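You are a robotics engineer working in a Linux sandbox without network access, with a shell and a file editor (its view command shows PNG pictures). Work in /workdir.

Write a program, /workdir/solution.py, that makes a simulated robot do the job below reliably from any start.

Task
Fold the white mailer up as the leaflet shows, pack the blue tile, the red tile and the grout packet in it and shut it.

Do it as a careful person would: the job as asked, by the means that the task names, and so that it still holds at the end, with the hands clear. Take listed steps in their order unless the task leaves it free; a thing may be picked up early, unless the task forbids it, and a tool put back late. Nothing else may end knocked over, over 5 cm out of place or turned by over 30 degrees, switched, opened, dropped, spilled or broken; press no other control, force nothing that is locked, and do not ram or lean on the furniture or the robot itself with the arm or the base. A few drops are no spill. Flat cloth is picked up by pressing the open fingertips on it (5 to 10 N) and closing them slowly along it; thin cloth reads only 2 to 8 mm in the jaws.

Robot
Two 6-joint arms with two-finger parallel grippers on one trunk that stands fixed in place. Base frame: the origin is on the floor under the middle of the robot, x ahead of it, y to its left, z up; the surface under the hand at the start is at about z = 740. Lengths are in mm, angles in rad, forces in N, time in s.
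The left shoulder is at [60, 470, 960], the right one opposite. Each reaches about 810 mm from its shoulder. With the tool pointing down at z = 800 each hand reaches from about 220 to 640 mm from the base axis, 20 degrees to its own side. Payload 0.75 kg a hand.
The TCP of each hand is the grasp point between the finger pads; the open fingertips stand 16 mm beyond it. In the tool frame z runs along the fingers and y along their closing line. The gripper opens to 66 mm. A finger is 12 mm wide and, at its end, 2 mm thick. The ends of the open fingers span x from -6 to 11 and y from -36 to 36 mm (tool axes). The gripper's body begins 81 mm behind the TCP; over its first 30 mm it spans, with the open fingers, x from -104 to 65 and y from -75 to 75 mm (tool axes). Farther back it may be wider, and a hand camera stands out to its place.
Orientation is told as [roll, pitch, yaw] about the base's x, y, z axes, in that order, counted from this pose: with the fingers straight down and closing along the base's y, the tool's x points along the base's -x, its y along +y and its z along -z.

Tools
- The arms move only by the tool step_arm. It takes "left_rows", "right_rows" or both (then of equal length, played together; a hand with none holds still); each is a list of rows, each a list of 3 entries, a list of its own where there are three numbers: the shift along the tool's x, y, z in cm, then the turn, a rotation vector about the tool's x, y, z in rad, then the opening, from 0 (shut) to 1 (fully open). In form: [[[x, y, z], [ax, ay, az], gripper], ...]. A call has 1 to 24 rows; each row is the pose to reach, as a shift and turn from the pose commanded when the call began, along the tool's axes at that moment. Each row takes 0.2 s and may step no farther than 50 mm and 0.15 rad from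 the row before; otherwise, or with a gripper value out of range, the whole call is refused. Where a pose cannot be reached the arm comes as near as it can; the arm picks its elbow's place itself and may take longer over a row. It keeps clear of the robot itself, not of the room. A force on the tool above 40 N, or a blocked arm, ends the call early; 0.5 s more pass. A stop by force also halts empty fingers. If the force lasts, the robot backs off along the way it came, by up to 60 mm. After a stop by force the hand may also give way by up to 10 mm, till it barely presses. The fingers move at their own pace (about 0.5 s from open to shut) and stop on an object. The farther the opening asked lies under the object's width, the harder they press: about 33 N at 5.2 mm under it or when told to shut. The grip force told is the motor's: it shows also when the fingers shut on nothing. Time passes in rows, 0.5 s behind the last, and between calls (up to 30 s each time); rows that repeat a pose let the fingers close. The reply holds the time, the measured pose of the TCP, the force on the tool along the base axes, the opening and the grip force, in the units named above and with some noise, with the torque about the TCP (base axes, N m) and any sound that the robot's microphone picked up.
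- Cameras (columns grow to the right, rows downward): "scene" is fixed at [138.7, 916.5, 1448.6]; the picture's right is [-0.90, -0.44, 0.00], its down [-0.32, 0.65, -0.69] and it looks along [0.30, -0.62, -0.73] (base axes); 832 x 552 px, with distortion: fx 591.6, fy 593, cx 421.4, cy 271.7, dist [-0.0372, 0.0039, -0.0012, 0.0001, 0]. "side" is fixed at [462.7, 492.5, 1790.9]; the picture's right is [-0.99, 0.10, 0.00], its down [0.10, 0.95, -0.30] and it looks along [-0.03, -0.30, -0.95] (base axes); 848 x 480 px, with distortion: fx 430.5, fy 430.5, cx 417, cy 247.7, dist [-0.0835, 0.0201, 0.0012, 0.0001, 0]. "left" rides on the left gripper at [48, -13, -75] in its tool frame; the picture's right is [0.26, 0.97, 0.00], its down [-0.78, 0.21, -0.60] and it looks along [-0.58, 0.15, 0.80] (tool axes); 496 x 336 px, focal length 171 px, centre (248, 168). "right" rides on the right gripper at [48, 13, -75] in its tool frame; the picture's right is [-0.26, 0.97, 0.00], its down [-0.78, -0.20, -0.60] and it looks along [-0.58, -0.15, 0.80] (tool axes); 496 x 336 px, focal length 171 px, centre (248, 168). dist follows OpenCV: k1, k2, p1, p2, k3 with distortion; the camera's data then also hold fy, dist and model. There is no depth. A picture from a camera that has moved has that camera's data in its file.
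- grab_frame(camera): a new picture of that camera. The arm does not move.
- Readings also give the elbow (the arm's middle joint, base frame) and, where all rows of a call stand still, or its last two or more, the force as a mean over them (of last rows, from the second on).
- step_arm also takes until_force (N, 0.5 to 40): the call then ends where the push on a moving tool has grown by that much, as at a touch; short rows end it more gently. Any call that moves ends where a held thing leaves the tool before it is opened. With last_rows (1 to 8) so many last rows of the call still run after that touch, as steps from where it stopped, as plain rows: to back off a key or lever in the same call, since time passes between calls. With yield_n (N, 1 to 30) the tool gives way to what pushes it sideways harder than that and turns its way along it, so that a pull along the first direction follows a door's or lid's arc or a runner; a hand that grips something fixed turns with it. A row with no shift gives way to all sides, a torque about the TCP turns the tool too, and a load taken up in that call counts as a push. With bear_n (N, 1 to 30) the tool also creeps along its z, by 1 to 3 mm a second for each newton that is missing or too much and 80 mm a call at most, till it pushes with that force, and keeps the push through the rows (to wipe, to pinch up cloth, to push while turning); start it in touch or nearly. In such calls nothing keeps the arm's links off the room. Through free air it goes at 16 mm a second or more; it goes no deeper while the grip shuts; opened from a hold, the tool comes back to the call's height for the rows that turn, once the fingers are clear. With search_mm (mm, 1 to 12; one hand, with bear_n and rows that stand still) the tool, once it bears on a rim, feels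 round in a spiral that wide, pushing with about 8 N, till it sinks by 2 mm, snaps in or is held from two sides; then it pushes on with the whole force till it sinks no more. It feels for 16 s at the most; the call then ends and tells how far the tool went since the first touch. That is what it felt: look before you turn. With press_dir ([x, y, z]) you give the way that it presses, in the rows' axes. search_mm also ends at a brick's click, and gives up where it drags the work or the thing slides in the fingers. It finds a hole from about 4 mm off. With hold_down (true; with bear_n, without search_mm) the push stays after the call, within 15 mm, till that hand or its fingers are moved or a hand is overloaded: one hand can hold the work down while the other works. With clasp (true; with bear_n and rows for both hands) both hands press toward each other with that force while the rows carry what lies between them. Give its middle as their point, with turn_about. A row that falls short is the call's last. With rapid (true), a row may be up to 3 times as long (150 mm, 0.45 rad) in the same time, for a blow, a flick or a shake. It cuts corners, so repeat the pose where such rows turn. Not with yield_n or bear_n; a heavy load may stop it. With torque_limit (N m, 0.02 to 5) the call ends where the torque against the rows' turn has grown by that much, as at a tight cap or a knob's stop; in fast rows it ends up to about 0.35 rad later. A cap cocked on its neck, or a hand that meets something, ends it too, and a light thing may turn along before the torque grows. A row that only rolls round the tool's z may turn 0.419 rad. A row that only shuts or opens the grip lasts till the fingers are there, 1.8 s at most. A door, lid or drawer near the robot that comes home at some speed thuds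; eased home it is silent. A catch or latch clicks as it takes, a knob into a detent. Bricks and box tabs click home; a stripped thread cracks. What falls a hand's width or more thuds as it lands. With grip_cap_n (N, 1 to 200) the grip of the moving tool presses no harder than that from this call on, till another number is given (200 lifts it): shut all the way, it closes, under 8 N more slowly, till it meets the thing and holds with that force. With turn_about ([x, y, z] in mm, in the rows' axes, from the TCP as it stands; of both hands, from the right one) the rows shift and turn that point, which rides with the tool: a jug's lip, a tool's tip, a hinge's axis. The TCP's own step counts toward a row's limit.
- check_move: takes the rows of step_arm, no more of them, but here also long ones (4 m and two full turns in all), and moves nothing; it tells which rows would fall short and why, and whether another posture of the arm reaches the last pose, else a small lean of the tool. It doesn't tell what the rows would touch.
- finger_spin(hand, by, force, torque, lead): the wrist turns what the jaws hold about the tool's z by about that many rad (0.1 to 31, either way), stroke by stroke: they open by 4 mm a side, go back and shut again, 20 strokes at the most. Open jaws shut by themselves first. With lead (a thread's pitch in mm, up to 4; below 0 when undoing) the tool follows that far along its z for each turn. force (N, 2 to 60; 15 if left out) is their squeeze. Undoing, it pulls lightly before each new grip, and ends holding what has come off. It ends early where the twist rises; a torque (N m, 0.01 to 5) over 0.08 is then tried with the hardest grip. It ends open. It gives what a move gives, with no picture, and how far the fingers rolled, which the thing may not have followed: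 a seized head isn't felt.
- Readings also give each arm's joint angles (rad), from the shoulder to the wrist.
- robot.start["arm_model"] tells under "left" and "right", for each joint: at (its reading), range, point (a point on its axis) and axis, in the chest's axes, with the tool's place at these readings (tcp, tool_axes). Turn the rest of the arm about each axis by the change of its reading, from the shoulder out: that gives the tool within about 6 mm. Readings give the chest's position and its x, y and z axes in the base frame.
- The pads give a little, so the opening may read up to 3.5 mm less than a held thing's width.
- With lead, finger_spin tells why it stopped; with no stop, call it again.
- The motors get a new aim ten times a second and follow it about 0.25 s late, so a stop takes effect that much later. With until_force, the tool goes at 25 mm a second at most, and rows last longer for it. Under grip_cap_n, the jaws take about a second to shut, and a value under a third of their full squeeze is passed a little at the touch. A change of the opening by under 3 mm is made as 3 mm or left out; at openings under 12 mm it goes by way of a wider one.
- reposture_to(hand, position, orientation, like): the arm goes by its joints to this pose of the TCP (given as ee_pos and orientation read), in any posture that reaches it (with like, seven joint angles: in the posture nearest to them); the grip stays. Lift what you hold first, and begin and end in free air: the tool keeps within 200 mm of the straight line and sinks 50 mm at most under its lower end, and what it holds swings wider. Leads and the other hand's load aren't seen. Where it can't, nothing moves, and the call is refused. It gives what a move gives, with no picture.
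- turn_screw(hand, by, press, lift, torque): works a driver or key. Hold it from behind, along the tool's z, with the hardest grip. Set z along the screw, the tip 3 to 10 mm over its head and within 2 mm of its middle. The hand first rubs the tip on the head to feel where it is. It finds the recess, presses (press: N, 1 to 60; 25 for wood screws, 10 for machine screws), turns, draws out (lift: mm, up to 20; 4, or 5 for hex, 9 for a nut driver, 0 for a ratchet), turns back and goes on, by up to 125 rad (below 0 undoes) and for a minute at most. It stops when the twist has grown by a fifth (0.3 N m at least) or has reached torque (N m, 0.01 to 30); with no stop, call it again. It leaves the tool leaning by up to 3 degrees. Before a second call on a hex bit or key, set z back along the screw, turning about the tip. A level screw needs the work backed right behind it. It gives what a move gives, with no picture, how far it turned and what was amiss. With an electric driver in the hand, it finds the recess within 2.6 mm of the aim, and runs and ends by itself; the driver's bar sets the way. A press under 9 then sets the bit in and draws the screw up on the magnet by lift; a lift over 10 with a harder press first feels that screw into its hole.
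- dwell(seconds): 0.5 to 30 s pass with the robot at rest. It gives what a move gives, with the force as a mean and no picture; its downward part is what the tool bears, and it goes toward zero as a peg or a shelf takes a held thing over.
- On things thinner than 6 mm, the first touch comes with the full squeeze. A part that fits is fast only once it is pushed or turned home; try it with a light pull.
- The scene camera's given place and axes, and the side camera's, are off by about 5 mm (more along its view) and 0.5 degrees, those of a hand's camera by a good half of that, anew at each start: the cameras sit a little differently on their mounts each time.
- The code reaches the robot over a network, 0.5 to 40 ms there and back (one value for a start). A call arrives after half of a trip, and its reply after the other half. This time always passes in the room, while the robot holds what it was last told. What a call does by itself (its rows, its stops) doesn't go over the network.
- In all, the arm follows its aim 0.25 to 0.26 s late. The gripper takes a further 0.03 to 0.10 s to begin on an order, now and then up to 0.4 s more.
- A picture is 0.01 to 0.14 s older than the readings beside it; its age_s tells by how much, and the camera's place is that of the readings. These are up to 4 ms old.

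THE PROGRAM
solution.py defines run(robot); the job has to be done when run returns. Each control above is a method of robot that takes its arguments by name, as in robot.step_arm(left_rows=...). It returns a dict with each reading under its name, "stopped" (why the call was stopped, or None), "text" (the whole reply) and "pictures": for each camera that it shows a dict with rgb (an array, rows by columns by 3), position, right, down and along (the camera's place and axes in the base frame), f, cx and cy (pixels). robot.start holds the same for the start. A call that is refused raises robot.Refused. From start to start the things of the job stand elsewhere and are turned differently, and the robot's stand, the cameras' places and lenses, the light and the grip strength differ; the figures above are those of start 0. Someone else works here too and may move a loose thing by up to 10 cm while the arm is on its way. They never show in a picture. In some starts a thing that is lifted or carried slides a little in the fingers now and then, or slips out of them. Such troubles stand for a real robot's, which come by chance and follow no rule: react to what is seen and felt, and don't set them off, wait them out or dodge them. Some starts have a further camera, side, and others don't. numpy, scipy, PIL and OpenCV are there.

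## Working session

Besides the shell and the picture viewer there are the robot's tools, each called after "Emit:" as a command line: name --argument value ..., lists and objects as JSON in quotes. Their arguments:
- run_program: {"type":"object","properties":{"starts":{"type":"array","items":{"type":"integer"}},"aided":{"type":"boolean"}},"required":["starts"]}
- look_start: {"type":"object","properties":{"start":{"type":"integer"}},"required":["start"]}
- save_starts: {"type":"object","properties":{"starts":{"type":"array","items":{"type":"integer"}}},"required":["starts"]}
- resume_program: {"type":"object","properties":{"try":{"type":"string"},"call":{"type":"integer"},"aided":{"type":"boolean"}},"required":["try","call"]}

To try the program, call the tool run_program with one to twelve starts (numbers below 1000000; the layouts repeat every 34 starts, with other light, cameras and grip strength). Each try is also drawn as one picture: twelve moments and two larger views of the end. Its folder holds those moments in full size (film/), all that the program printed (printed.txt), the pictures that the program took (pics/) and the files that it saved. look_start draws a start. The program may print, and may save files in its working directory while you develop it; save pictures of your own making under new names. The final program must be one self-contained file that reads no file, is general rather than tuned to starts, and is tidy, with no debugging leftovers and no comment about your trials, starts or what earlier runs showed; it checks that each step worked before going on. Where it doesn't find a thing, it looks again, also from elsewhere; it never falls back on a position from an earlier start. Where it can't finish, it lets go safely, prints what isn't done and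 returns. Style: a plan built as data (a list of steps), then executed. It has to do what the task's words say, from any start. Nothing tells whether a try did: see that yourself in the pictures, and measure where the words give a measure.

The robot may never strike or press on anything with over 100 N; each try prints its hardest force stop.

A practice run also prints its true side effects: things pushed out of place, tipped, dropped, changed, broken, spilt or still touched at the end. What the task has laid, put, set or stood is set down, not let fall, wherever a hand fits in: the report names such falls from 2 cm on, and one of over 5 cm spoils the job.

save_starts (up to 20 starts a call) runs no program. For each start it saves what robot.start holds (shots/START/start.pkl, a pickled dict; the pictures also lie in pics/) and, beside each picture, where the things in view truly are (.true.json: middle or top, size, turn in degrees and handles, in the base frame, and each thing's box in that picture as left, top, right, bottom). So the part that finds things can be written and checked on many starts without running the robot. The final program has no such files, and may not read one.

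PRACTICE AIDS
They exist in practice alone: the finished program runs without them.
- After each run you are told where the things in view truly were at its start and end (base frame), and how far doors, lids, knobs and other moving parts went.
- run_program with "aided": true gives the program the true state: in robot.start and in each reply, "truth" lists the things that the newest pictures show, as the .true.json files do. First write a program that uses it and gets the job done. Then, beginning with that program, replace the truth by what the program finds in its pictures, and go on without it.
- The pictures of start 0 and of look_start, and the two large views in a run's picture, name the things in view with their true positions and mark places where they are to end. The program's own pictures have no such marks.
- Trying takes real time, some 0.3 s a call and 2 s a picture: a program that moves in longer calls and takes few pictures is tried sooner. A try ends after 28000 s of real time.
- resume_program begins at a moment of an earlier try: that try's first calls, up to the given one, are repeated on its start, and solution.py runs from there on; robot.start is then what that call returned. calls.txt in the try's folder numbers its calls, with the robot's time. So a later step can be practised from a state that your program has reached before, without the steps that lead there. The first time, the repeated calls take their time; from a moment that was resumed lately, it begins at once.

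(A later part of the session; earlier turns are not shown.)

```bash
cd /workdir/dev; sed -n 520,990p core.py
```

```text
class Belief:
    """A Gaussian estimate of the mailer's place and creases, and of the arms' and cameras' errors."""

    PARTS = {"left": slice(22, 46), "right": slice(46, 70), "scene": slice(70, 76), "side": slice(76, 82)}

    def __init__(self, arms):
        self.arms = arms
        self.mean = np.zeros(82)
        self.mean[2] = TABLE
        fixed_camera = np.r_[[6] * 3, [0.6 * DEG] * 3]
        self.cov = np.diag(np.r_[[0.02] * 3, [1e-4] * 19, ARM_SPREAD, ARM_SPREAD, fixed_camera, fixed_camera] ** 2)
        self.seen = self.matched = np.zeros(len(NAMES))

    def base(self, mean=None):
        x = self.mean if mean is None else mean
        return pose(turn([x[3], x[4], 0]) @ about_z(x[5]), x[:3])

    def angles(self, mean=None):
        return dict(zip(CREASES, (self.mean if mean is None else mean)[6:22] / DEG))

    def panels(self, mean=None):
        return unfold(self.base(mean), self.angles(mean))

    def errors(self, hand):
        return self.mean[self.PARTS[hand]]

    def reset(self, index, value, spread):
        if value is not None:
            self.mean[index] = value
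        self.cov[index, :] = self.cov[:, index] = 0
        self.cov[index, index] = spread ** 2

    def expect(self, crease, angle=None, spread=5.0):
        self.reset(6 + CREASES.index(crease), None if angle is None else angle * DEG, spread * DEG)

    def expect_at(self, x, y, yaw, spread):
        for k, value, scale in ((0, x, 1), (1, y, 1), (5, yaw, DEG / 3)):
            self.reset(k, value, scale * spread)

    def camera(self, view, mean=None, wobble=np.zeros(6)):
        """A view's true camera pose, and the point that its errors turn about."""
        errors = (self.mean if mean is None else mean)[self.PARTS[view.name]]
        if view.q is None:
            centre = view.picture["position"]
            return nudge(errors + wobble, centre) @ camera_pose(view.picture), centre
        arm = self.arms[view.name]
        tool = arm.true_pose(view.q, errors)
        return nudge(wobble, place(tool, TIP)) @ tool @ arm.mount, place(tool, TIP)

    def fit(self, views, reaches=(10, 7, 5, 3.5, 2.5, 2.5), learn=False, guess=None):
        """Updates the estimate from the mailer's edges in some views; with learn, the errors too."""
        free = np.r_[np.arange(82 if learn else 22), 82 + np.arange(6 * len(views))]
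        prior = np.r_[self.mean, np.zeros(6 * len(views))]
        cov = np.diag(np.r_[np.zeros(82), np.tile([0.4] * 3 + [0.15 * DEG] * 3, len(views))] ** 2)
        cov[:82, :82] = self.cov
        information = np.linalg.inv(cov[np.ix_(free, free)])
        x = prior.copy()
        if guess is not None:
            x[:len(guess)] = guess
        for reach in reaches:
            panels = self.panels(x)
            pivots = np.array([place(panels[name], [*PANELS[name][1], 0]) for name in CREASES])
            axes = np.array([panels[name][:3, :2] @ PANELS[name][2] for name in CREASES])
            found = []
            for k, view in enumerate(views):
                own = slice(82 + 6 * k, 88 + 6 * k)
                camera, centre = self.camera(view, x, x[own])
                index, points, pixels, normals, kinds, density = visible_marks(view, camera, panels)
                if not len(index):
                    continue
                offsets, weights = edge_candidates(view.grey, pixels, normals, kinds, reach)
                slope = np.stack([dot(project(view.picture, camera, points + 0.1 * e) - pixels, normals) * 10
                                  for e in np.eye(3)], 1)
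                jacobian = np.zeros((len(index), len(x)))
                jacobian[:, :6] = np.c_[slope, np.cross(points - x[:3], slope)]
                jacobian[:, 6:22] = (np.cross(points, slope) @ axes.T - slope @ np.cross(axes, pivots).T) \
                    * CARRIED_BY[MARK_PANEL[index]]
                jacobian[:, own] = -np.c_[slope, np.cross(points - centre, slope)]
                jacobian[:, self.PARTS[view.name]] = jacobian[:, own] @ (
                    np.eye(6) if view.q is None else self.arms[view.name].error_jacobian(view.q))
                found.append((jacobian[:, free], offsets, weights * density[:, None], MARK_PANEL[index]))
            if not found:
                self.seen = self.matched = np.zeros(len(NAMES))
                return 0.0
            jacobian, offsets, weights, owners = map(np.concatenate, zip(*found))
            step, normal, good = robust_step(jacobian, offsets, weights, information,
                                             information @ (prior - x)[free], reach)
            x[free] += step
        count = 82 if learn else 22
        self.mean = x[:82]
        self.cov[:count, :] = self.cov[:, :count] = 0
        self.cov[:count, :count] = np.linalg.inv(normal)[:count, :count]
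        self.seen = np.bincount(owners, minlength=len(NAMES))
        self.matched = np.bincount(owners[good], minlength=len(NAMES))
        return good.mean()

    def support(self, views, mean, reach):
        """How well the views' edges bear out an estimate."""
        panels, total = self.panels(mean), 0.0
        for view in views:
            index, _, pixels, normals, kinds, density = visible_marks(view, self.camera(view, mean)[0], panels)
            if len(index):
                offsets, weights = edge_candidates(view.grey, pixels, normals, kinds, 1.5 * reach)
                hits = (weights * np.exp(-0.5 * (offsets / reach) ** 2)).max(1)
                total += (hits - np.where(kinds == FALLING, 0.4, 0.15)) @ density
        return total

    def search(self, views, indices, shifts, reach, reluctance=0.0):
        """The estimate with some entries shifted in that one of many ways that the views bear out best."""
        trials = np.tile(self.mean, (len(shifts), 1))
        trials[:, indices] += shifts
        return max(trials, key=lambda mean: self.support(views, mean, reach)
                   - reluctance * min(np.abs(mean - self.mean).max() / 0.3, 1))

    def observe(self, views, creases):
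        """Brings the estimate up to date, trying some creases at all angles; tells what share of its edges fit."""
        self.cov[np.diag_indices(6)] += np.array([2, 2, 0.4, 0.2 * DEG, 0.2 * DEG, 0.8 * DEG]) ** 2
        self.fit(views)
        for crease in creases:
            k, angles = 6 + CREASES.index(crease), np.arange(-60 if crease == "lid" else -3, 125, 3) * DEG
            self.reset(k, self.search(views, k, np.r_[0, angles - self.mean[k]], 2, 4)[k], 3 * DEG)
        if creases:
            self.fit(views, (5, 3.5, 2.5))
        return self.matched.sum() / max(self.seen.sum(), 20)

    def relocate(self, views):
        """Looks for the mailer all round the place where it was."""
        shifts = np.mgrid[-120:121:24, -120:121:24, -24:25:8].reshape(3, -1).T * [1, 1, DEG]
        found = self.search([view for view in views if view.q is None], [0, 1, 5], shifts, 5, 4)
        self.expect_at(*found[[0, 1, 5]], 15)
        self.fit(views, (20, 14, 10))


# ------------------------------------------------------ things on the table

SIZES = {"blue tile": (100, 50, 16), "red tile": (100, 50, 16), "grout packet": (70, 45, 18), "board": (140, 260, 9)}
GOODS = list(SIZES)[:3]
CELL = 4.0
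GRID = np.mgrid[100:960:CELL, -440:760:CELL].transpose(1, 2, 0)


def block(name, count=2):
    """A lattice of points through a thing, in its own frame, whose origin is the middle of its underside."""
    return (np.mgrid[:count, :count, :2].reshape(3, -1).T / [count - 1, count - 1, 1] - [0.5, 0.5, 0]) * SIZES[name]


def overhead(view, height):
    """A view's picture laid out on the grid at a height over the table, and which cells it shows."""
    points = np.dstack([GRID, np.full(GRID.shape[:2], TABLE + height)])
    pixels = project(view.picture, view.camera, points)
    shown = (in_frame(view.picture, pixels) & (lookup(view.hidden.astype(np.uint8), pixels) == 0)
             & (unit(points - view.camera[:3, 3]) @ view.camera[:3, 2] > 0.5) & (GRID[..., 0] > STAND_FRONT + 25))
    return lookup(view.picture["rgb"], pixels).astype(np.float32), shown


def paleness(view):
    """For each cell of the grid, 1 where a view shows white, -1 where it shows the table, 0 where it shows nothing."""
    rgb, shown = overhead(view, CARD)
    level = np.log(rgb[..., 2] + 10)
    return shown * np.clip(4 * (level - np.percentile(level[shown] if shown.any() else 0, 35)) - 1.6, -1, 1)


def match_blank(pale):
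    """How well the flat blank fits a map of paleness at best, and its x, y and yaw there."""
    cells, best = np.mgrid[-85:86, -85:86].transpose(1, 2, 0) * CELL, (-np.inf,)
    for yaw in np.arange(-180, 180, 3) * DEG:
        shape = (panel_at(cells @ about_z(yaw)[:2, :2]) >= 0).astype(np.float32)
        ring = cv2.dilate(shape, np.ones((7, 7))) - shape
        match = np.minimum(*(cv2.filter2D(pale.astype(np.float32), -1, kernel, borderType=cv2.BORDER_CONSTANT)
                             for kernel in (shape / shape.sum(), -ring / ring.sum())))
        best = max(best, (match.max(), *GRID.reshape(-1, 2)[match.argmax()], yaw))
    return best


def tint(rgb, name):
    """Above zero where a picture has the colour of a thing, or white."""
    level = np.log(cv2.GaussianBlur(rgb.astype(np.float32), (0, 0), 0.8) + 10)
    red, blue = level[..., 0] - level[..., 1], level[..., 2] - level[..., 1]
    return np.minimum(*{"blue tile": (blue - red - 0.22, -red), "red tile": (red + blue / 2 - 0.33, 0.05 - blue),
                        "grout packet": (blue - 0.1, red - 0.02),
                        "white": (0.22 - abs(red) - abs(blue), level[..., 1] - 4.6)}[name])


def spot_thing(name, views):
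    """The x and y at which some views show most of a thing's colour, if they show it."""
    votes = sum(shown * (tint(rgb, name) > 0) for rgb, shown in (overhead(view, 20) for view in views))
    votes = cv2.GaussianBlur(votes.astype(np.float32), (0, 0), 4) * (GRID[..., 0] < 760)
    return GRID.reshape(-1, 2)[votes.argmax()] if votes.max() > 0.15 else None


def fit_thing(name, views, frame):
    """The frame, near a given one, in which a thing's outline covers most of its colour and least of the ground."""
    scores = []
    for view in views:
        own, white = (np.clip(tint(view.picture["rgb"], colour) / 0.08 + 0.5, 0, 1) for colour in (name, "white"))
        scores.append(~view.hidden * (np.maximum(2 * own, 1.3 * white) - 1))

    def cover(frame):
        total = 0.0
        for view, score in zip(views, scores):
            pixels = project(view.picture, view.camera, place(frame, block(name)))
            x, y, width, height = cv2.boundingRect(np.clip(pixels, 0, np.subtract(score.shape[::-1], 2)).astype(int))
            outline = cv2.convexHull(((pixels - [x, y]) * 16).round().astype(np.int32))
            mask = cv2.fillConvexPoly(np.zeros((height + 1, width + 1), np.uint8), outline, 255, cv2.LINE_AA, 4)
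            total += (mask * score[y:y + height + 1, x:x + width + 1]).sum()
        return total

    def climb(frame):
        for size in np.repeat([8, 4, 2, 1, 0.5], 4):
            frame = max((frame @ pose(about_z(spin / 40), [x, y, 0])
                         for x, y, spin in size * np.r_[np.zeros((1, 3)), np.eye(3), -np.eye(3)]), key=cover)
        return frame

    return max((climb(frame @ pose(about_z(yaw * DEG))) for yaw in (0, -60, 60)), key=cover)


# ------------------------------------------------------------------- robot


class Failure(Exception):
    """A step could not be done."""


class Slip(Failure):
    """What a hand held has left its fingers."""


class Rig:
    """The robot, moved by where its fingertips truly are."""

    def __init__(self, robot):
        self.robot = robot
        self.arms = {name: Arm(name, robot.start) for name in ("left", "right")}
        self.fixed = [name for name in ("scene", "side") if name in robot.start["pictures"]]
        self.belief = Belief(self.arms)

    def read(self, reply):
        for arm in self.arms.values():
            arm.read(reply)

    def tool(self, hand):
        return self.arms[hand].true_pose(self.arms[hand].q, self.belief.errors(hand))

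    def aimed(self, hand):
        return self.arms[hand].true_pose(self.arms[hand].aim, self.belief.errors(hand))

    def anchor(self, hand, command=None):
        """Commands an absolute pose (else one just above the present), so that the command is known exactly."""
        arm = self.arms[hand]
        if command is None:
            command = pose(None, [0, 0, 6]) @ arm.forward(arm.q)
            arm.aim = arm.solve(command, arm.q)
        arm.command = command
        self.read(self.robot.reposture_to(
            hand=hand, position=command[:3, 3].tolist(), like=arm.reading,
            orientation=Rotation.from_matrix(command[:3, :3] @ DOWN).as_euler("xyz").tolist()))

    def solids(self, hand):
        """Convex solids that hold the hand and its arm."""
        arm, tool = self.arms[hand], self.tool(hand)
        parts = []
        for side in (1, -1):
            cuts = finger_cuts(arm.width, side)
            parts += [place(tool, np.r_[a, b]) for a, b in zip(cuts, cuts[1:])]
        body = [place(tool, CUBE * half + centre) for centre, half in BODY]
        joints = arm.links(arm.q)[1]
        return parts, body + [np.r_[CUBE * 38 + a, CUBE * 38 + b] for a, b in zip(joints[1:3], joints[2:4])]

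    def cloud(self, hand):
        """Points spread over a hand and its arm."""
        fingers, body = self.solids(hand)
        shares = np.linspace(0, 1, 5)[:, None, None, None]
        return np.unique(np.concatenate(fingers + [(shares * c + (1 - shares) * c[:, None]).reshape(-1, 3)
                                                   for c in body]).round(), axis=0)

    def gap(self, hand, q, opening, points):
        """The least distance of an arm from some points, from the table and from the robot's stand."""
        if (q < LOWER).any() or (q > UPPER).any():
            return -np.inf
        arm = self.arms[hand]
        tool = arm.true_pose(q, self.belief.errors(hand))
        centres, halves = hand_boxes(opening)
        corners = centres[:, None] + CUBE * halves[:, None]
        corners = place(tool, np.concatenate([corners, corners * [1, -1, 1]], 1))
        elbow, wrist = arm.links(q)[1][2:4]
        hull = np.r_[corners.reshape(-1, 3), np.linspace(elbow, wrist, 9) - [30, 0, 30]]
        gaps = [corners[-len(BODY):, :, 2].min() + 8 - TABLE, corners[..., 2].min() + 20 - TABLE,
                np.maximum(hull[:, 0] - STAND_FRONT, hull[:, 2] - STAND_TOP).min()]
        share = np.clip((points - elbow) @ (wrist - elbow) / FOREARM ** 2, 0, 1)[:, None]
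        gaps.append(np.linalg.norm(points - elbow - share * (wrist - elbow), axis=1).min(initial=np.inf) - 40)
        if arm.load is not None:
            frame, size = arm.load
            gaps.append(box_distance(place(inverse(tool @ frame), points), np.multiply([size], [0, 0, 0.5]), np.divide([size], 2)))
        local = place(inverse(tool), points)
        local[:, 1] = np.abs(local[:, 1])
        local = local[(np.abs(local - [-25, 0, -100]) < [150, 140, 175]).all(1)]
        return min(*gaps, box_distance(local, centres, halves))

    def view(self, name):
        picture = self.robot.grab_frame(camera=name)["pictures"][name]
        view = View(name, picture, self.arms[name].q.copy() if name in self.arms else None)
        view.camera = self.belief.camera(view)[0]
        solids = []
        for hand in self.arms:
            fingers, body = self.solids(hand)
            solids += fingers if hand == name else fingers + body
        view.hidden = hull_mask(picture, view.camera, solids, 5)
        return view

    def line(self, hand, targets, speed=30.0, point=TIP):
        """Rows of joint angles and opening that lead straight through (pose, opening) targets."""
        arm, errors = self.arms[hand], self.belief.errors(hand)
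        rows, start, q, opening = [], self.aimed(hand), arm.aim, arm.opening
        for target, wanted in targets:
            opening = opening if wanted is None else wanted
            count = max(np.linalg.norm(place(target, point) - place(start, point)) / speed,
                        angle_between(start, target) / min(0.13, speed / 60), 0.5)
            for share in np.linspace(0, 1, int(np.ceil(count)) + 1)[1:]:
                for q in arm.follow(blend(start, target, share, point), errors, q):
                    rows.append((q, opening))
            start = target
        return rows

    def play(self, plans, push=None, carrying=False, **options):
        """Runs rows of joint angles, commanding past them by what the joints will fall short."""
        length = max(map(len, plans.values()))
        self.heard = ""
        commands = {hand: [] for hand in plans}
        last = {hand: self.arms[hand].solve(self.arms[hand].command, self.arms[hand].aim) for hand in plans}
        for k in range(length):
            goals, pieces = {}, 1
            for hand, rows in plans.items():
                arm = self.arms[hand]
                q, arm.opening = rows[min(k, len(rows) - 1)]
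                if (q < LOWER).any() or (q > UPPER).any():
                    raise Failure(f"the {hand} arm cannot reach that far")
                arm.heading = np.clip(arm.heading + (q - arm.aim) / 0.001, -1, 1)
                arm.trim *= np.exp(-np.abs(q - arm.aim) / 0.1)
                arm.aim = q
                goals[hand] = q + arm.shortfall(q, arm.heading) + arm.trim
                if push and hand in push:
                    goals[hand] = goals[hand] + 1e-3 * np.asarray(push[hand]) @ arm.jacobian(q)[:3] / STIFFNESS
                step = inverse(arm.forward(last[hand])) @ arm.forward(goals[hand])
                pieces = max(pieces, np.linalg.norm(step[:3, 3]) / 45, np.linalg.norm(turn_of(step[:3, :3])) / 0.14,
                             np.abs(goals[hand] - last[hand]).max() / 0.2)
            for hand, goal in goals.items():
                arm = self.arms[hand]
                commands[hand] += [(arm.forward(q), arm.opening)
                                   for q in np.linspace(last[hand], goal, int(np.ceil(pieces)) + 1)[1:]]
            last = goals
        while any(commands.values()):
            self.send(commands, carrying, options)
        for arm in map(self.arms.get, plans):
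            arm.aim = arm.solve(arm.forward(arm.aim), arm.q)

    def send(self, commands, carrying, options):
        """Makes one call of the commands that are left, and strikes off those that were done."""
        rows, done = {}, 24
        for hand, queue in commands.items():
            arm = self.arms[hand]
            steps = [(inverse(arm.command) @ command, opening) for command, opening in queue[:done]]
            rows[hand + "_rows"] = [[(step[:3, 3] / 10).tolist(), turn_of(step[:3, :3]).tolist(),
                                     float(np.clip(opening / OPEN, 0, 1))] for step, opening in steps]
        reply = self.robot.step_arm(**rows, **options)
        self.read(reply)
        self.heard += reply["text"]
        reason = reply["stopped"] or ("out of reach" if "out of reach" in reply["text"] else "")
        slipped = re.search(r"row (\d+).*left the tool", reason)
        done = int(slipped[1]) if slipped else done
        for hand, queue in commands.items():
            self.arms[hand].command = queue[:done][-1][0]
            del queue[:done - bool(slipped)]
        if reason:
            harmless = slipped and not carrying
            for hand in sorted(self.arms, key=commands.__contains__):
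                self.anchor(hand, self.arms[hand].command if harmless or hand not in commands else None)
            if not harmless:
                raise (Slip if slipped else Failure)(reason)

    def move(self, hand, targets, opening=None, speed=30.0, point=TIP, rest=0, push=None, **options):
        if isinstance(targets, np.ndarray):
            targets = [targets]
        rows = self.line(hand, [t if isinstance(t, tuple) else (t, opening) for t in targets], speed, point)
        self.play({hand: rows + rows[-1:] * rest}, None if push is None else {hand: push}, **options)

    def posture(self, hand, path):
        """Joint angles at some poses and how easily the arm gets through them, with the wrist turned the better way."""
        arm, errors = self.arms[hand], self.belief.errors(hand)
        spare = min(UPPER_ARM + FOREARM - np.linalg.norm(place(tool, [0, 0, -HAND]) - arm.shoulder - errors[:3])
                    for tool in path)
        first = arm.solve(path[0], arm.aim)
        ways = wrapped(np.array([first, first * [1, 1, 1, 1, -1, 1] + [0, 0, 0, np.pi, 0, np.pi]]))
        for q in sorted(ways, key=lambda q: abs(q[3]) > 2.1) if spare > 2 else ():
            rows, stops, off = [wrapped(arm.joints_for(path[0], errors, q))], [0], 0.0
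            for a, b in zip(path, path[1:]):
                count = int(max(angle_between(a, b) / 0.1, np.linalg.norm(a[:3, 3] - b[:3, 3]) / 15)) + 1
                for share in np.linspace(0, 1, count + 1)[1:]:
                    tool = blend(a, b, share, TIP)
                    rows += arm.follow(tool, errors, rows[-1])
                    if abs(rows[-1][4]) < 2 * STRAIGHT:
                        off = max(off, angle_between(tool, arm.true_pose(rows[-1], errors)))
                stops.append(len(rows) - 1)
            rows = np.array(rows)
            if ((rows > LOWER + 0.06) & (rows < UPPER - 0.06)).all() and abs(rows[0, 4]) > STRAIGHT:
                return rows[stops], min(spare, max(24 - 3 * off / DEG - 4 * np.ptp(rows[:, 3]), 0.5 - off))
        return None, -np.inf

    def routes(self, hand, target, goal):
        """Ways to a pose as rows of joint angles, from the most direct to the highest."""
        arm, errors = self.arms[hand], self.belief.errors(hand)

        def rise(frame, q, height, back):
            rows = [q]
            for lift in np.arange(20, height - place(frame, TIP)[2] + 20, 20):
                raised = pose(None, [*(-back * min(lift, 100) * frame[:2, 2]), lift]) @ frame
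                wrist = place(raised, [0, 0, -HAND]) - arm.shoulder
                spare = np.sqrt(max(UPPER_ARM + FOREARM - 15, 0) ** 2 - wrist[2] ** 2) - np.hypot(*wrist[:2])
                raised[:2, 3] += unit(wrist[:2]) * min(spare, 0)
                rows += arm.follow(raised, errors, rows[-1])
            return rows

        for height, back in product(TABLE + np.array([0, 80, 130, 180, 230, 290, 350]), (0, 1.5)):
            up, down = rise(self.aimed(hand), arm.aim, height, back), rise(target, goal, height, back)[::-1]
            count = int(np.abs((down[0] - up[-1]) * [1.6, 1.6, 1.3, 1, 1, 1]).max() / 0.1) + 1
            yield up[1:] + list(np.linspace(up[-1], down[0], count + 1)[1:]) + down[1:]

    def travel(self, hand, target, opening=None, points=np.zeros((0, 3)), rest=0, then=()):
        """Takes a hand to a pose, clear of some points and of the other arm, and ready for further poses."""
        arm = self.arms[hand]
        opening = arm.opening if opening is None else opening
        points = np.r_[points, self.cloud(OTHER[hand])]
        posture = self.posture(hand, [target, *then])[0]
        if posture is None:
            raise Failure(f"the {hand} arm cannot reach that far")
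        ends = [(q, self.gap(hand, q, opening, points)) for q in (arm.aim, posture[0])]
        if ends[1][1] < 0:
            raise Failure(f"the {hand} hand has no room there")
        for rows in self.routes(hand, target, posture[0]):
            if all(self.gap(hand, q, opening, points) >= min([18] + [gap - 2 + 20 * np.abs(q - end).max()
                                                                     for end, gap in ends]) for q in rows):
                return self.play({hand: [(q, opening) for q in rows + rows[-1:] * rest]})
        raise Failure(f"the {hand} hand finds no clear way")

    def grip(self, hand, opening, **options):
        self.play({hand: [(self.arms[hand].aim, opening)]}, **options)

    def miss(self, hand, point=TIP):
        return place(self.aimed(hand), point) - place(self.tool(hand), point)

    def settle(self, hand, tolerance=0.8, tries=3):
        """Trims the command, in free air, until the fingertips are where they were aimed."""
        arm = self.arms[hand]
        for _ in range(tries):
            if np.linalg.norm(self.miss(hand)) < tolerance:
                return
            error = arm.aim - arm.q
            arm.heading = np.where(np.abs(error) > 0.0015, np.sign(error), arm.heading)
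            arm.trim += 0.8 * error
            self.grip(hand, arm.opening)


def hand_pose(base, position, pointing, closing, point=TIP):
    """The tool's pose from where a point of it lies, where it points and its y axis, all in a frame."""
    z = unit(pointing)
    y = unit(closing - z * np.dot(closing, z))
    rotation = np.c_[np.cross(y, z), y, z]
    return base @ pose(rotation, position - rotation @ point)
```

```bash
cd /workdir/dev; sed -n 1,370p plan.py
```

```text
from core import *
from itertools import product

U, V, W = np.eye(3)
EAR_LENGTH, INNER_HINGE, INNER_EDGE = 57.2, 168.7, 235.0
FINGER_END = 2.3


SHUT_FINGERS = np.concatenate([np.linspace(*finger_cuts(0, side)[0:3:2], 20).reshape(-1, 3) for side in (1, -1)])


def drawn_back(tool, distance):
    return tool @ pose(None, [0, 0, -distance])


def compass(bearing):
    return np.array([np.cos(bearing * DEG), np.sin(bearing * DEG), 0])


def slant(angle, towards):
    """The direction that leans from straight down towards another by so many degrees."""
    return np.sin(angle * DEG) * np.asarray(towards) - np.cos(angle * DEG) * W


def steps(first, last, size):
    return np.linspace(first, last, int(np.ceil(abs(last - first) / size)) + 1)


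def between(keys, size):
    """Key rows of numbers with further rows between them, no number changing by more than size."""
    keys = np.array(keys, float)
    return np.concatenate([keys[:1]] + [np.linspace(a, b, int(np.abs(b - a).max() / size) + 2)[1:]
                                        for a, b in zip(keys, keys[1:])])


def curled(side, outer, top):
    """The angles of one side's three creases, from its outer wall's and the two upper ones' together."""
    return {side + " outer": outer, side + " rim": top / 2, side + " inner": top / 2}


def side_panels(side):
    return [name for name in NAMES if side in name and "wing" not in name] + ["floor"]


def pad(opening, side=1):
    """The inner edge of one fingertip."""
    return TIP + [0, side * opening / 2, 0]


SIZES = {"blue tile": (100, 50, 16), "red tile": (100, 50, 16), "grout packet": (70, 45, 18), "board": (140, 260, 9)}
GRIP_FORCE = {"blue tile": 28, "red tile": 28, "grout packet": 12}


def block(name, count=2):
    """A lattice of points through a thing, in its own frame, whose origin is the middle of its underside."""
    return (np.mgrid[:count, :count, :2].reshape(3, -1).T / [count - 1, count - 1, 1] - [0.5, 0.5, 0]) * SIZES[name]


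def grasp(spin, lean, roll):
    """The tool's pose in a thing's frame, when it holds the thing across its width."""
    cant = turn(roll * DEG * U)
    height = 4 + 5 * abs(np.sin(lean * DEG)) + 25 * abs(np.sin(roll * DEG))
    return hand_pose(np.eye(4), height * W, cant @ slant(lean, U), cant @ (spin * V))


def raised(frame, height):
    return pose(None, height * W) @ frame


def leans(*angles):
    return [s * angle for angle in angles for s in (1, -1) if angle or s > 0]


class Job:
    def __init__(self, rig):
        self.rig, self.belief = rig, rig.belief
        self.things = {}

    def at(self, position, pointing, closing, point=TIP):
        return hand_pose(self.belief.base(), position, pointing, np.asarray(closing, float), point)

    def local(self, name, **angles):
        """A panel's frame in the mailer's, with some creases at other angles."""
        return unfold(np.eye(4), {**self.belief.angles(), **angles})[name]

    def against(self, name, angles, spot, pointing, closing, clear=0.0):
        """The pose in which the shut fingers, their tips at a spot of a panel, touch its outer face."""
        frame = self.belief.base() @ self.local(name, **angles)
        tool = self.at(place(self.local(name, **angles), [*spot, 0]), pointing, closing)
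        skin = place(inverse(frame) @ tool, SHUT_FINGERS)
        depth = skin[panel_at(skin[:, :2]) == NAMES.index(name), 2].max()
        return pose(None, -frame[:3, 2] * (depth + CARD / 2 + clear)) @ tool

    def obstacles(self, angles=None, without=()):
        card = card_cloud(unfold(self.belief.base(), {**self.belief.angles(), **(angles or {})}), without)
        return np.concatenate([card] + [place(frame, block(name, 5)) for name, frame in self.things.items()
                                        if name not in without])

    def roomiest(self, hand, options, path, opening, without=(), shared=None, enough=20.0):
        """The option whose path (poses, each with the creases' angles then) keeps farthest from all else."""
        other, clouds, best = self.rig.cloud(OTHER[hand]), None, (0.0, None)
        for option in options:
            poses, angles = zip(*path(option))
            clouds = clouds or [np.r_[self.obstacles(a, without), other[:0 if shared and k >= shared else None]]
                                for k, a in enumerate(angles)]
            rows, ease = self.rig.posture(hand, poses)
            if rows is None:
                self.weighed(hand, option, None, opening, poses)
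            else:
                room = min(ease, *(self.rig.gap(hand, q, opening, cloud) for q, cloud in zip(rows, clouds)))
                self.weighed(hand, (option, round(ease)), rows, opening, clouds)
                best = max(best, (room, option), key=lambda pair: pair[0])
                if room >= enough:
                    break
        self.chosen(best)
        if best[1] is None:
            raise Failure(f"the {hand} hand has no room to work")
        return best[1]

    def weighed(self, *a):
        pass

    def approach(self, hand, options, path, opening, without=(), shared=None, enough=20.0):
        """Picks the roomiest option, takes the hand to the start of its path and looks from there."""
        option = self.roomiest(hand, options, path, opening, without, shared, enough)
        poses = [tool for tool, _ in path(option)]
        self.go(hand, poses[0], opening, 2, poses[1:])
        self.look(hand)
        return option

    def chosen(self, best):
        pass

    def go(self, hand, target, opening=None, rest=0, then=()):
        self.rig.travel(hand, target, opening, self.obstacles(), rest, then)

    def back_off(self, hand, distance, lift=0, opening=None):
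        self.rig.move(hand, pose(None, [0, 0, lift]) @ self.rig.aimed(hand) @ pose(None, [0, 0, -distance]), opening, 15)

    def look(self, *cameras):
        pass

    def hold_blank(self):
        """Pins the blank's right end to the table with the right hand."""
        def tool(way, height):
            tilt, u, bearing = way
            return self.at([u, 0, height], slant(tilt, compass(180 + bearing)), compass(270 + bearing), [7.8, 0, 16])

        ways = [(tilt, u, bearing) for tilt, u in ((50, 205), (42, 215), (33, 222)) for bearing in (0, -12)]
        way = self.approach("right", ways, lambda way: [(tool(way, 40), {}), (tool(way, 0), {})], OPEN, NAMES, enough=8)
        self.rig.move("right", tool(way, 1), speed=8)
        for push in (8, 18):
            self.rig.move("right", tool(way, 1), push=-push * W)

    def lying(self, *more):
        return [name for name, frame in self.belief.panels().items() if frame[2, 2] > 0.9] + list(more)

    def tip_flap(self, name, radius, spots, most):
        """Stands one fingertip on a flat flap's crease, nips its edge with the other and tips it up."""
        rig, hinge = self.rig, PANELS[name][1][0]
        s, span, level = np.sign(hinge), min(radius, 61), -1.3
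        last = most if radius > span else 0.6 * most

        def tool(way, angle, height=0.0, roll=0.0):
            v, spin = way
            lift = turn(-s * angle * DEG * V)
            return self.at([hinge - s, v, height] + lift @ [s * radius, 0, 0], slant(angle + level + roll, s * U),
                           spin * s * U, pad(span, spin))

        def feel(roll, finger):
            rig.move("left", tool(way, 0, -1.5 + max(roll, 0), roll), push=-4 * W, rest=1)
            return place(rig.tool("left"), pad(OPEN, finger * way[1]))[2]

        way = self.approach("left", product(spots, (1, -1)), lambda way: [
            (tool(way, *key), {}) for key in ((0, 45), (0, 0), (most, 0))], OPEN, self.lying())
        rig.move("left", [tool(way, 0, 10, -2), tool(way, 0, 0, -2)], speed=6)
        table, card = feel(-2, 1), feel(2, -1)
        level = -np.clip(card - table - 0.1, 0.3, 2.7) / OPEN / DEG
        self.note(f"felt {table:.2f} {card:.2f}")
        rig.move("left", tool(way, 0, -1.2), push=-4 * W)
        rig.move("left", tool(way, 0, -1.2), span - 3, push=-4 * W)
        self.note("nipped %.2f %.2f" % tuple(place(rig.tool("left"), pad(rig.arms["left"].width, finger * way[1]))[2] for finger in (1, -1)))
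        with suppress(Slip):
            rig.move("left", [tool(way, a, -1.2) for a in np.r_[steps(0, most, 5), steps(most, last, 5)[1:]]],
                     span - 9, push=-4 * W - 3 * s * self.belief.base()[:3, 0], grip_cap_n=8, carrying=True)
        self.note("tipped", cam="left")
        rig.move("left", pose(None, 45 * W) @ rig.aimed("left"), OPEN, 15, grip_cap_n=200)
        self.belief.expect(name, 0.55 * (most - 8))
        self.look("left")
        if self.belief.angles()[name] < 4:
            raise Failure(f"the {name} did not come up")

    def swing_flap(self, name, length, spots, most, gap=40, stay=False):
        """Puts one finger behind a flap's raised edge and swings it over; unless it is to stay, lets it spring back."""
        rig, first = self.rig, self.belief.angles()[name]
        hinge, axis = (np.r_[v, 0] for v in PANELS[name][1:3])
        out, rest = unit(hinge), 0.55 * (most - 8)

        def tool(way, angle, clear=0.0, height=0.0):
            tilt, spot, spin, lean = way
            lie = turn(max(angle, 84 - tilt) * DEG * axis) @ out
            bite = np.interp(angle, [60, 90], [min(length * np.sin(first * DEG) - 1.7, 12), 12])
            tip = place(self.local(name, **{name: angle}), hinge + length * out + spot * abs(axis) - CARD / 2 * W) \
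                + (clear - np.interp(angle, [25, 70], [3, 0])) * out + height * W - bite * lie
            return self.at(tip, turn(lean * DEG * np.interp(angle, [30, 60], [0, 1]) * abs(out)) @ slant(tilt, -out),
                           spin * out, pad(gap, spin))

        way = self.approach("left", product((12, 5), spots, (1, -1), (0, 20)), lambda way: [(tool(way, first, 9, 40), {})] + [
            (tool(way, angle), {name: angle}) for angle in steps(first, most, 30)], gap, self.lying(name), enough=8)
        first = self.belief.angles()[name]
        rig.move("left", [tool(way, first, 9)] + [tool(way, angle) for angle in steps(first, 48, 6)], speed=8)
        rig.move("left", [tool(way, angle) for angle in steps(48, most, 8)])
        self.note("most")
        self.belief.expect(name, most if stay else rest)
        if stay:
            tip = place(inverse(self.belief.base()) @ rig.aimed("left"), pad(gap, way[2]))
            for opening in (14, 0):
                rig.move("left", self.at(tip, slant(6, out), way[2] * out, pad(opening, way[2])), opening, 8, rest=1)
            self.note("gripped", cam="left")
        else:
            rig.move("left", [tool(way, angle) for angle in steps(most, rest - 6, 8)]
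                     + [tool(way, rest - 6, 8), tool(way, rest - 6, 8, 35)], speed=15)
        self.look("left")
        if self.belief.angles()[name] < rest / 2:
            raise Failure(f"the {name} did not come up")

    def fold_ear(self, side, end):
        ear, spots = f"{side} {end} ear", ENDS[end] * np.array([88, 78, 100, 72])
        self.tip_flap(ear, EAR_LENGTH, spots, 40)
        self.swing_flap(ear, EAR_LENGTH, spots, 146)

    def on_ears(self, way, raised=0.0, height=0.0, inward=0.0):
        """The pose and opening in which a hand's fingers lie across the right ears' top edges."""
        tilt, skew = way
        upright = {"front": 90, "back": 90}
        front, back = (place(self.local(f"right {end} ear", **upright), [117, e * 125.9, 0]) for end, e in ENDS.items())
        depths, s = np.array([14 + skew, 14]), np.sign(tilt)
        touches = np.c_[7.8 + 0.2 * depths, [0, 0], 16 - depths]
        span = np.sqrt(dot(back - front, back - front) - dot(*[touches[1] - touches[0]] * 2))
        opening = span - (1.2 + 0.27 * depths).sum()
        touches[:, 1] = (opening / 2 + 1.2 + 0.27 * depths) * [s, -s]
        inside = hand_pose(np.eye(4), touches[0], touches[1] - touches[0], W, np.zeros(3))
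        lift = turn(raised * DEG * U)
        return self.at(front + [-inward, 0, height], lift @ (back - front), lift @ slant(tilt, -U), np.zeros(3)) @ inverse(inside), min(opening, OPEN)

    def hold_front(self):
        rig = self.rig
        up = {"front": 90, "back": 90}
        self.hold = way = self.roomiest("right", product((62, 55, 58, 68), (10, 18, 3, -3)), lambda way: [
            (self.on_ears(way, 22, 30)[0], {}), (self.on_ears(way, 22)[0], up), (self.on_ears(way, 0, 0, 12)[0], up)], 62, ["right front ear", "right back ear"])
        self.back_off("right", 10, 15)
        self.go("right", *self.on_ears(way, 22, 30), 2, [self.on_ears(way)[0]])
        self.look("right")
        rig.move("right", [self.on_ears(way, 22)], speed=6)
        self.note("touch", "right")
        rig.move("right", [self.on_ears(way, 22)], push=[0, 0, -8])
        self.note("pressed", "right", "right")
        rig.grip("left", 24)
        self.back_off("left", 40)
        self.look("left")

    def raise_wall(self, end, most):
        rig, e, ear = self.rig, ENDS[end], f"left {end} ear"

        def tool(way, wall, flap, out=0):
            bias, spin, _ = way
            frame = self.local(ear, **{end: wall, ear: flap})
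            pointing = frame[:3, :3] @ compass(-e * (most - 32 + bias))
            return self.at(place(frame, [-127, e * 108, 0]), pointing, spin * frame[:3, 2], TIP + [0, 0, out])

        def keys(way):
            first, free = self.belief.angles()[end], self.belief.angles()[ear]
            if most < 85:
                return [(first, free), (most, free + way[2]), (0.55 * (most - 8), free)]
            return [(first, free), (max(first + 15, 60), 90), (most, 95 + way[2])]

        def path(way):
            first, middle, last = np.array(keys(way))
            return [(tool(way, *first, 40), {})] + [(tool(way, *key), {end: key[0], ear: key[1]}) for key in np.r_[np.linspace(first, middle, 4), np.linspace(middle, last, 3)[1:]]]

        way = self.approach("left", product((0, -7, 7, -14, 14, -22), (1, -1), (0, -6, 6, 12)), path, 24, [ear])
        rig.move("left", tool(way, *keys(way)[0]), speed=10)
        rig.grip("left", 0)
        rig.move("left", [tool(way, *key) for key in between(keys(way), 5)])
        self.note("most", cam="right")
        self.belief.expect(end, keys(way)[-1][0])
        if most < 85:
            rig.grip("left", 24)
            self.back_off("left", 40)
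            self.look("left", "right")

    def hold_back(self):
        rig = self.rig
        rig.move("right", [self.on_ears(self.hold, a) for a in steps(22, 0, 3)], push=[0, 0, -8])
        rig.move("right", [self.on_ears(self.hold)], push=[0, 0, -16])
        self.note("both", "right", "right")
        rig.move("right", [self.on_ears(self.hold, inward=12)], speed=4, push=[0, 0, -16])
        self.note("in", "right", "right")
        rig.grip("left", 20)
        self.back_off("left", 40)
        self.look("left", "scene")

    def lay_lid_back(self):
        rig, first, most = self.rig, self.belief.angles()["lid"], -85

        def tool(way, angle, clear=0):
            u, closing, tilt = way
            return self.at(place(self.local("lid", lid=angle), [u, 225, 2 + clear]),
                           slant(np.interp(angle, [-60, 0], [15, tilt]), V), compass(closing))

        way = self.approach("left", product((-30,), (180, 0, 90, 270), (42, 55)), lambda way: [(tool(way, first, 15), {})] + [
            (tool(way, a), {"lid": a}) for a in steps(first, most, 30)], 0, ["lid"])
        rig.move("left", [tool(way, a) for a in np.r_[steps(first, most, 6), steps(most, 0.4 * most, 5)]])
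        self.belief.expect("lid", 0.53 * most)
        self.back_off("left", 40)
        self.look("left", "scene")

    def side_angles(self, side):
        angles = self.belief.angles()
        return angles[side + " outer"], angles[side + " rim"] + angles[side + " inner"]

    def expect_side(self, side, outer, top):
        for name, angle in (("outer", outer), ("rim", top / 2), ("inner", top / 2)):
            self.belief.expect(f"{side} {name}", angle)

    def on_side(self, side, way, outer, top, opening=0.0, tilt=None):
        """The pose and opening with the lower fingertip on the outer face of a side's inner wall."""
        (spin, u, v, yaw, _), s = way, SIDES[side]
        tilt = 90 - outer - top if tilt is None else tilt
        lie = turn(-s * (90 - tilt) * DEG * V)
        beneath = CARD / 2 + FINGER_END * max(np.sin((outer + top + tilt - 180) * DEG), 0)
        tip = place(self.local(side + " inner", **curled(side, outer, top)), [s * u, v, -beneath])
        return self.at(tip, lie @ (compass(yaw) * [-s, 1, 1]), spin * lie[:, 2], pad(max(opening, CARD), -spin)), opening

    def under_side(self, side, way, u, w, opening):
        """The pose with the lower fingertip at a place beside or under a side's edge."""
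        tool = self.on_side(side, way, 0, 90 - way[-1])[0]
        return pose(None, place(self.belief.base(), [SIDES[side] * u, way[2], w]) - place(tool, pad(opening, -way[0]))) @ tool

    def reach_side(self, side, options, keys, opening, w):
        return self.approach(side, options, lambda way: [
            (self.under_side(side, way, *spot, opening), {}) for spot in ((255, w + 22), (240, w))] + [
            (self.on_side(side, way, *key)[0], curled(side, *key[:2])) for key in keys(way)], opening, side_panels(side))

    def grip_side(self, side, way, outer, opening):
        """With a finger under a side's edge, lifts it a little and grips its inner wall by the faces."""
        rig, top = self.rig, 90 - way[-1] - outer
        rig.move(side, [self.on_side(side, way, outer, top, opening)], speed=8)
        self.note("under", side, side)
        rig.move(side, [self.on_side(side, way, outer, top, narrower) for narrower in steps(opening, 14, 10)]
                 + [(self.on_side(side, way, outer, top)[0], 14)])
        rig.grip(side, 0)
        self.note("grip", side, side)
        self.expect_side(side, outer, top)

    def crease_left_side(self):
        rig = self.rig
        self.tip_flap("left inner", INNER_EDGE - INNER_HINGE, (0, -10), 30)
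        keys = [(12, 28), (28, 12), (108, 24), (53, 8)]
        way = self.reach_side("left", product((1, -1), (205,), (0,), (0, 15, -15), (50,)), lambda _: between(keys, 25), 40, 3)
        rig.move("left", self.under_side("left", way, 245, 3.3, 40), speed=8, rest=1)
        rig.settle("left")
        rig.move("left", [self.under_side("left", way, *spot, 40) for spot in ((230, 3.3), (215, 10))], speed=5)
        self.grip_side("left", way, keys[0][0], 40)
        rig.move("left", [self.on_side("left", way, *key) for key in between(keys, 6)])
        rig.grip("left", 24)
        self.back_off("left", 45)
        self.expect_side("left", *keys[-1])
        self.look("left", "scene")
```

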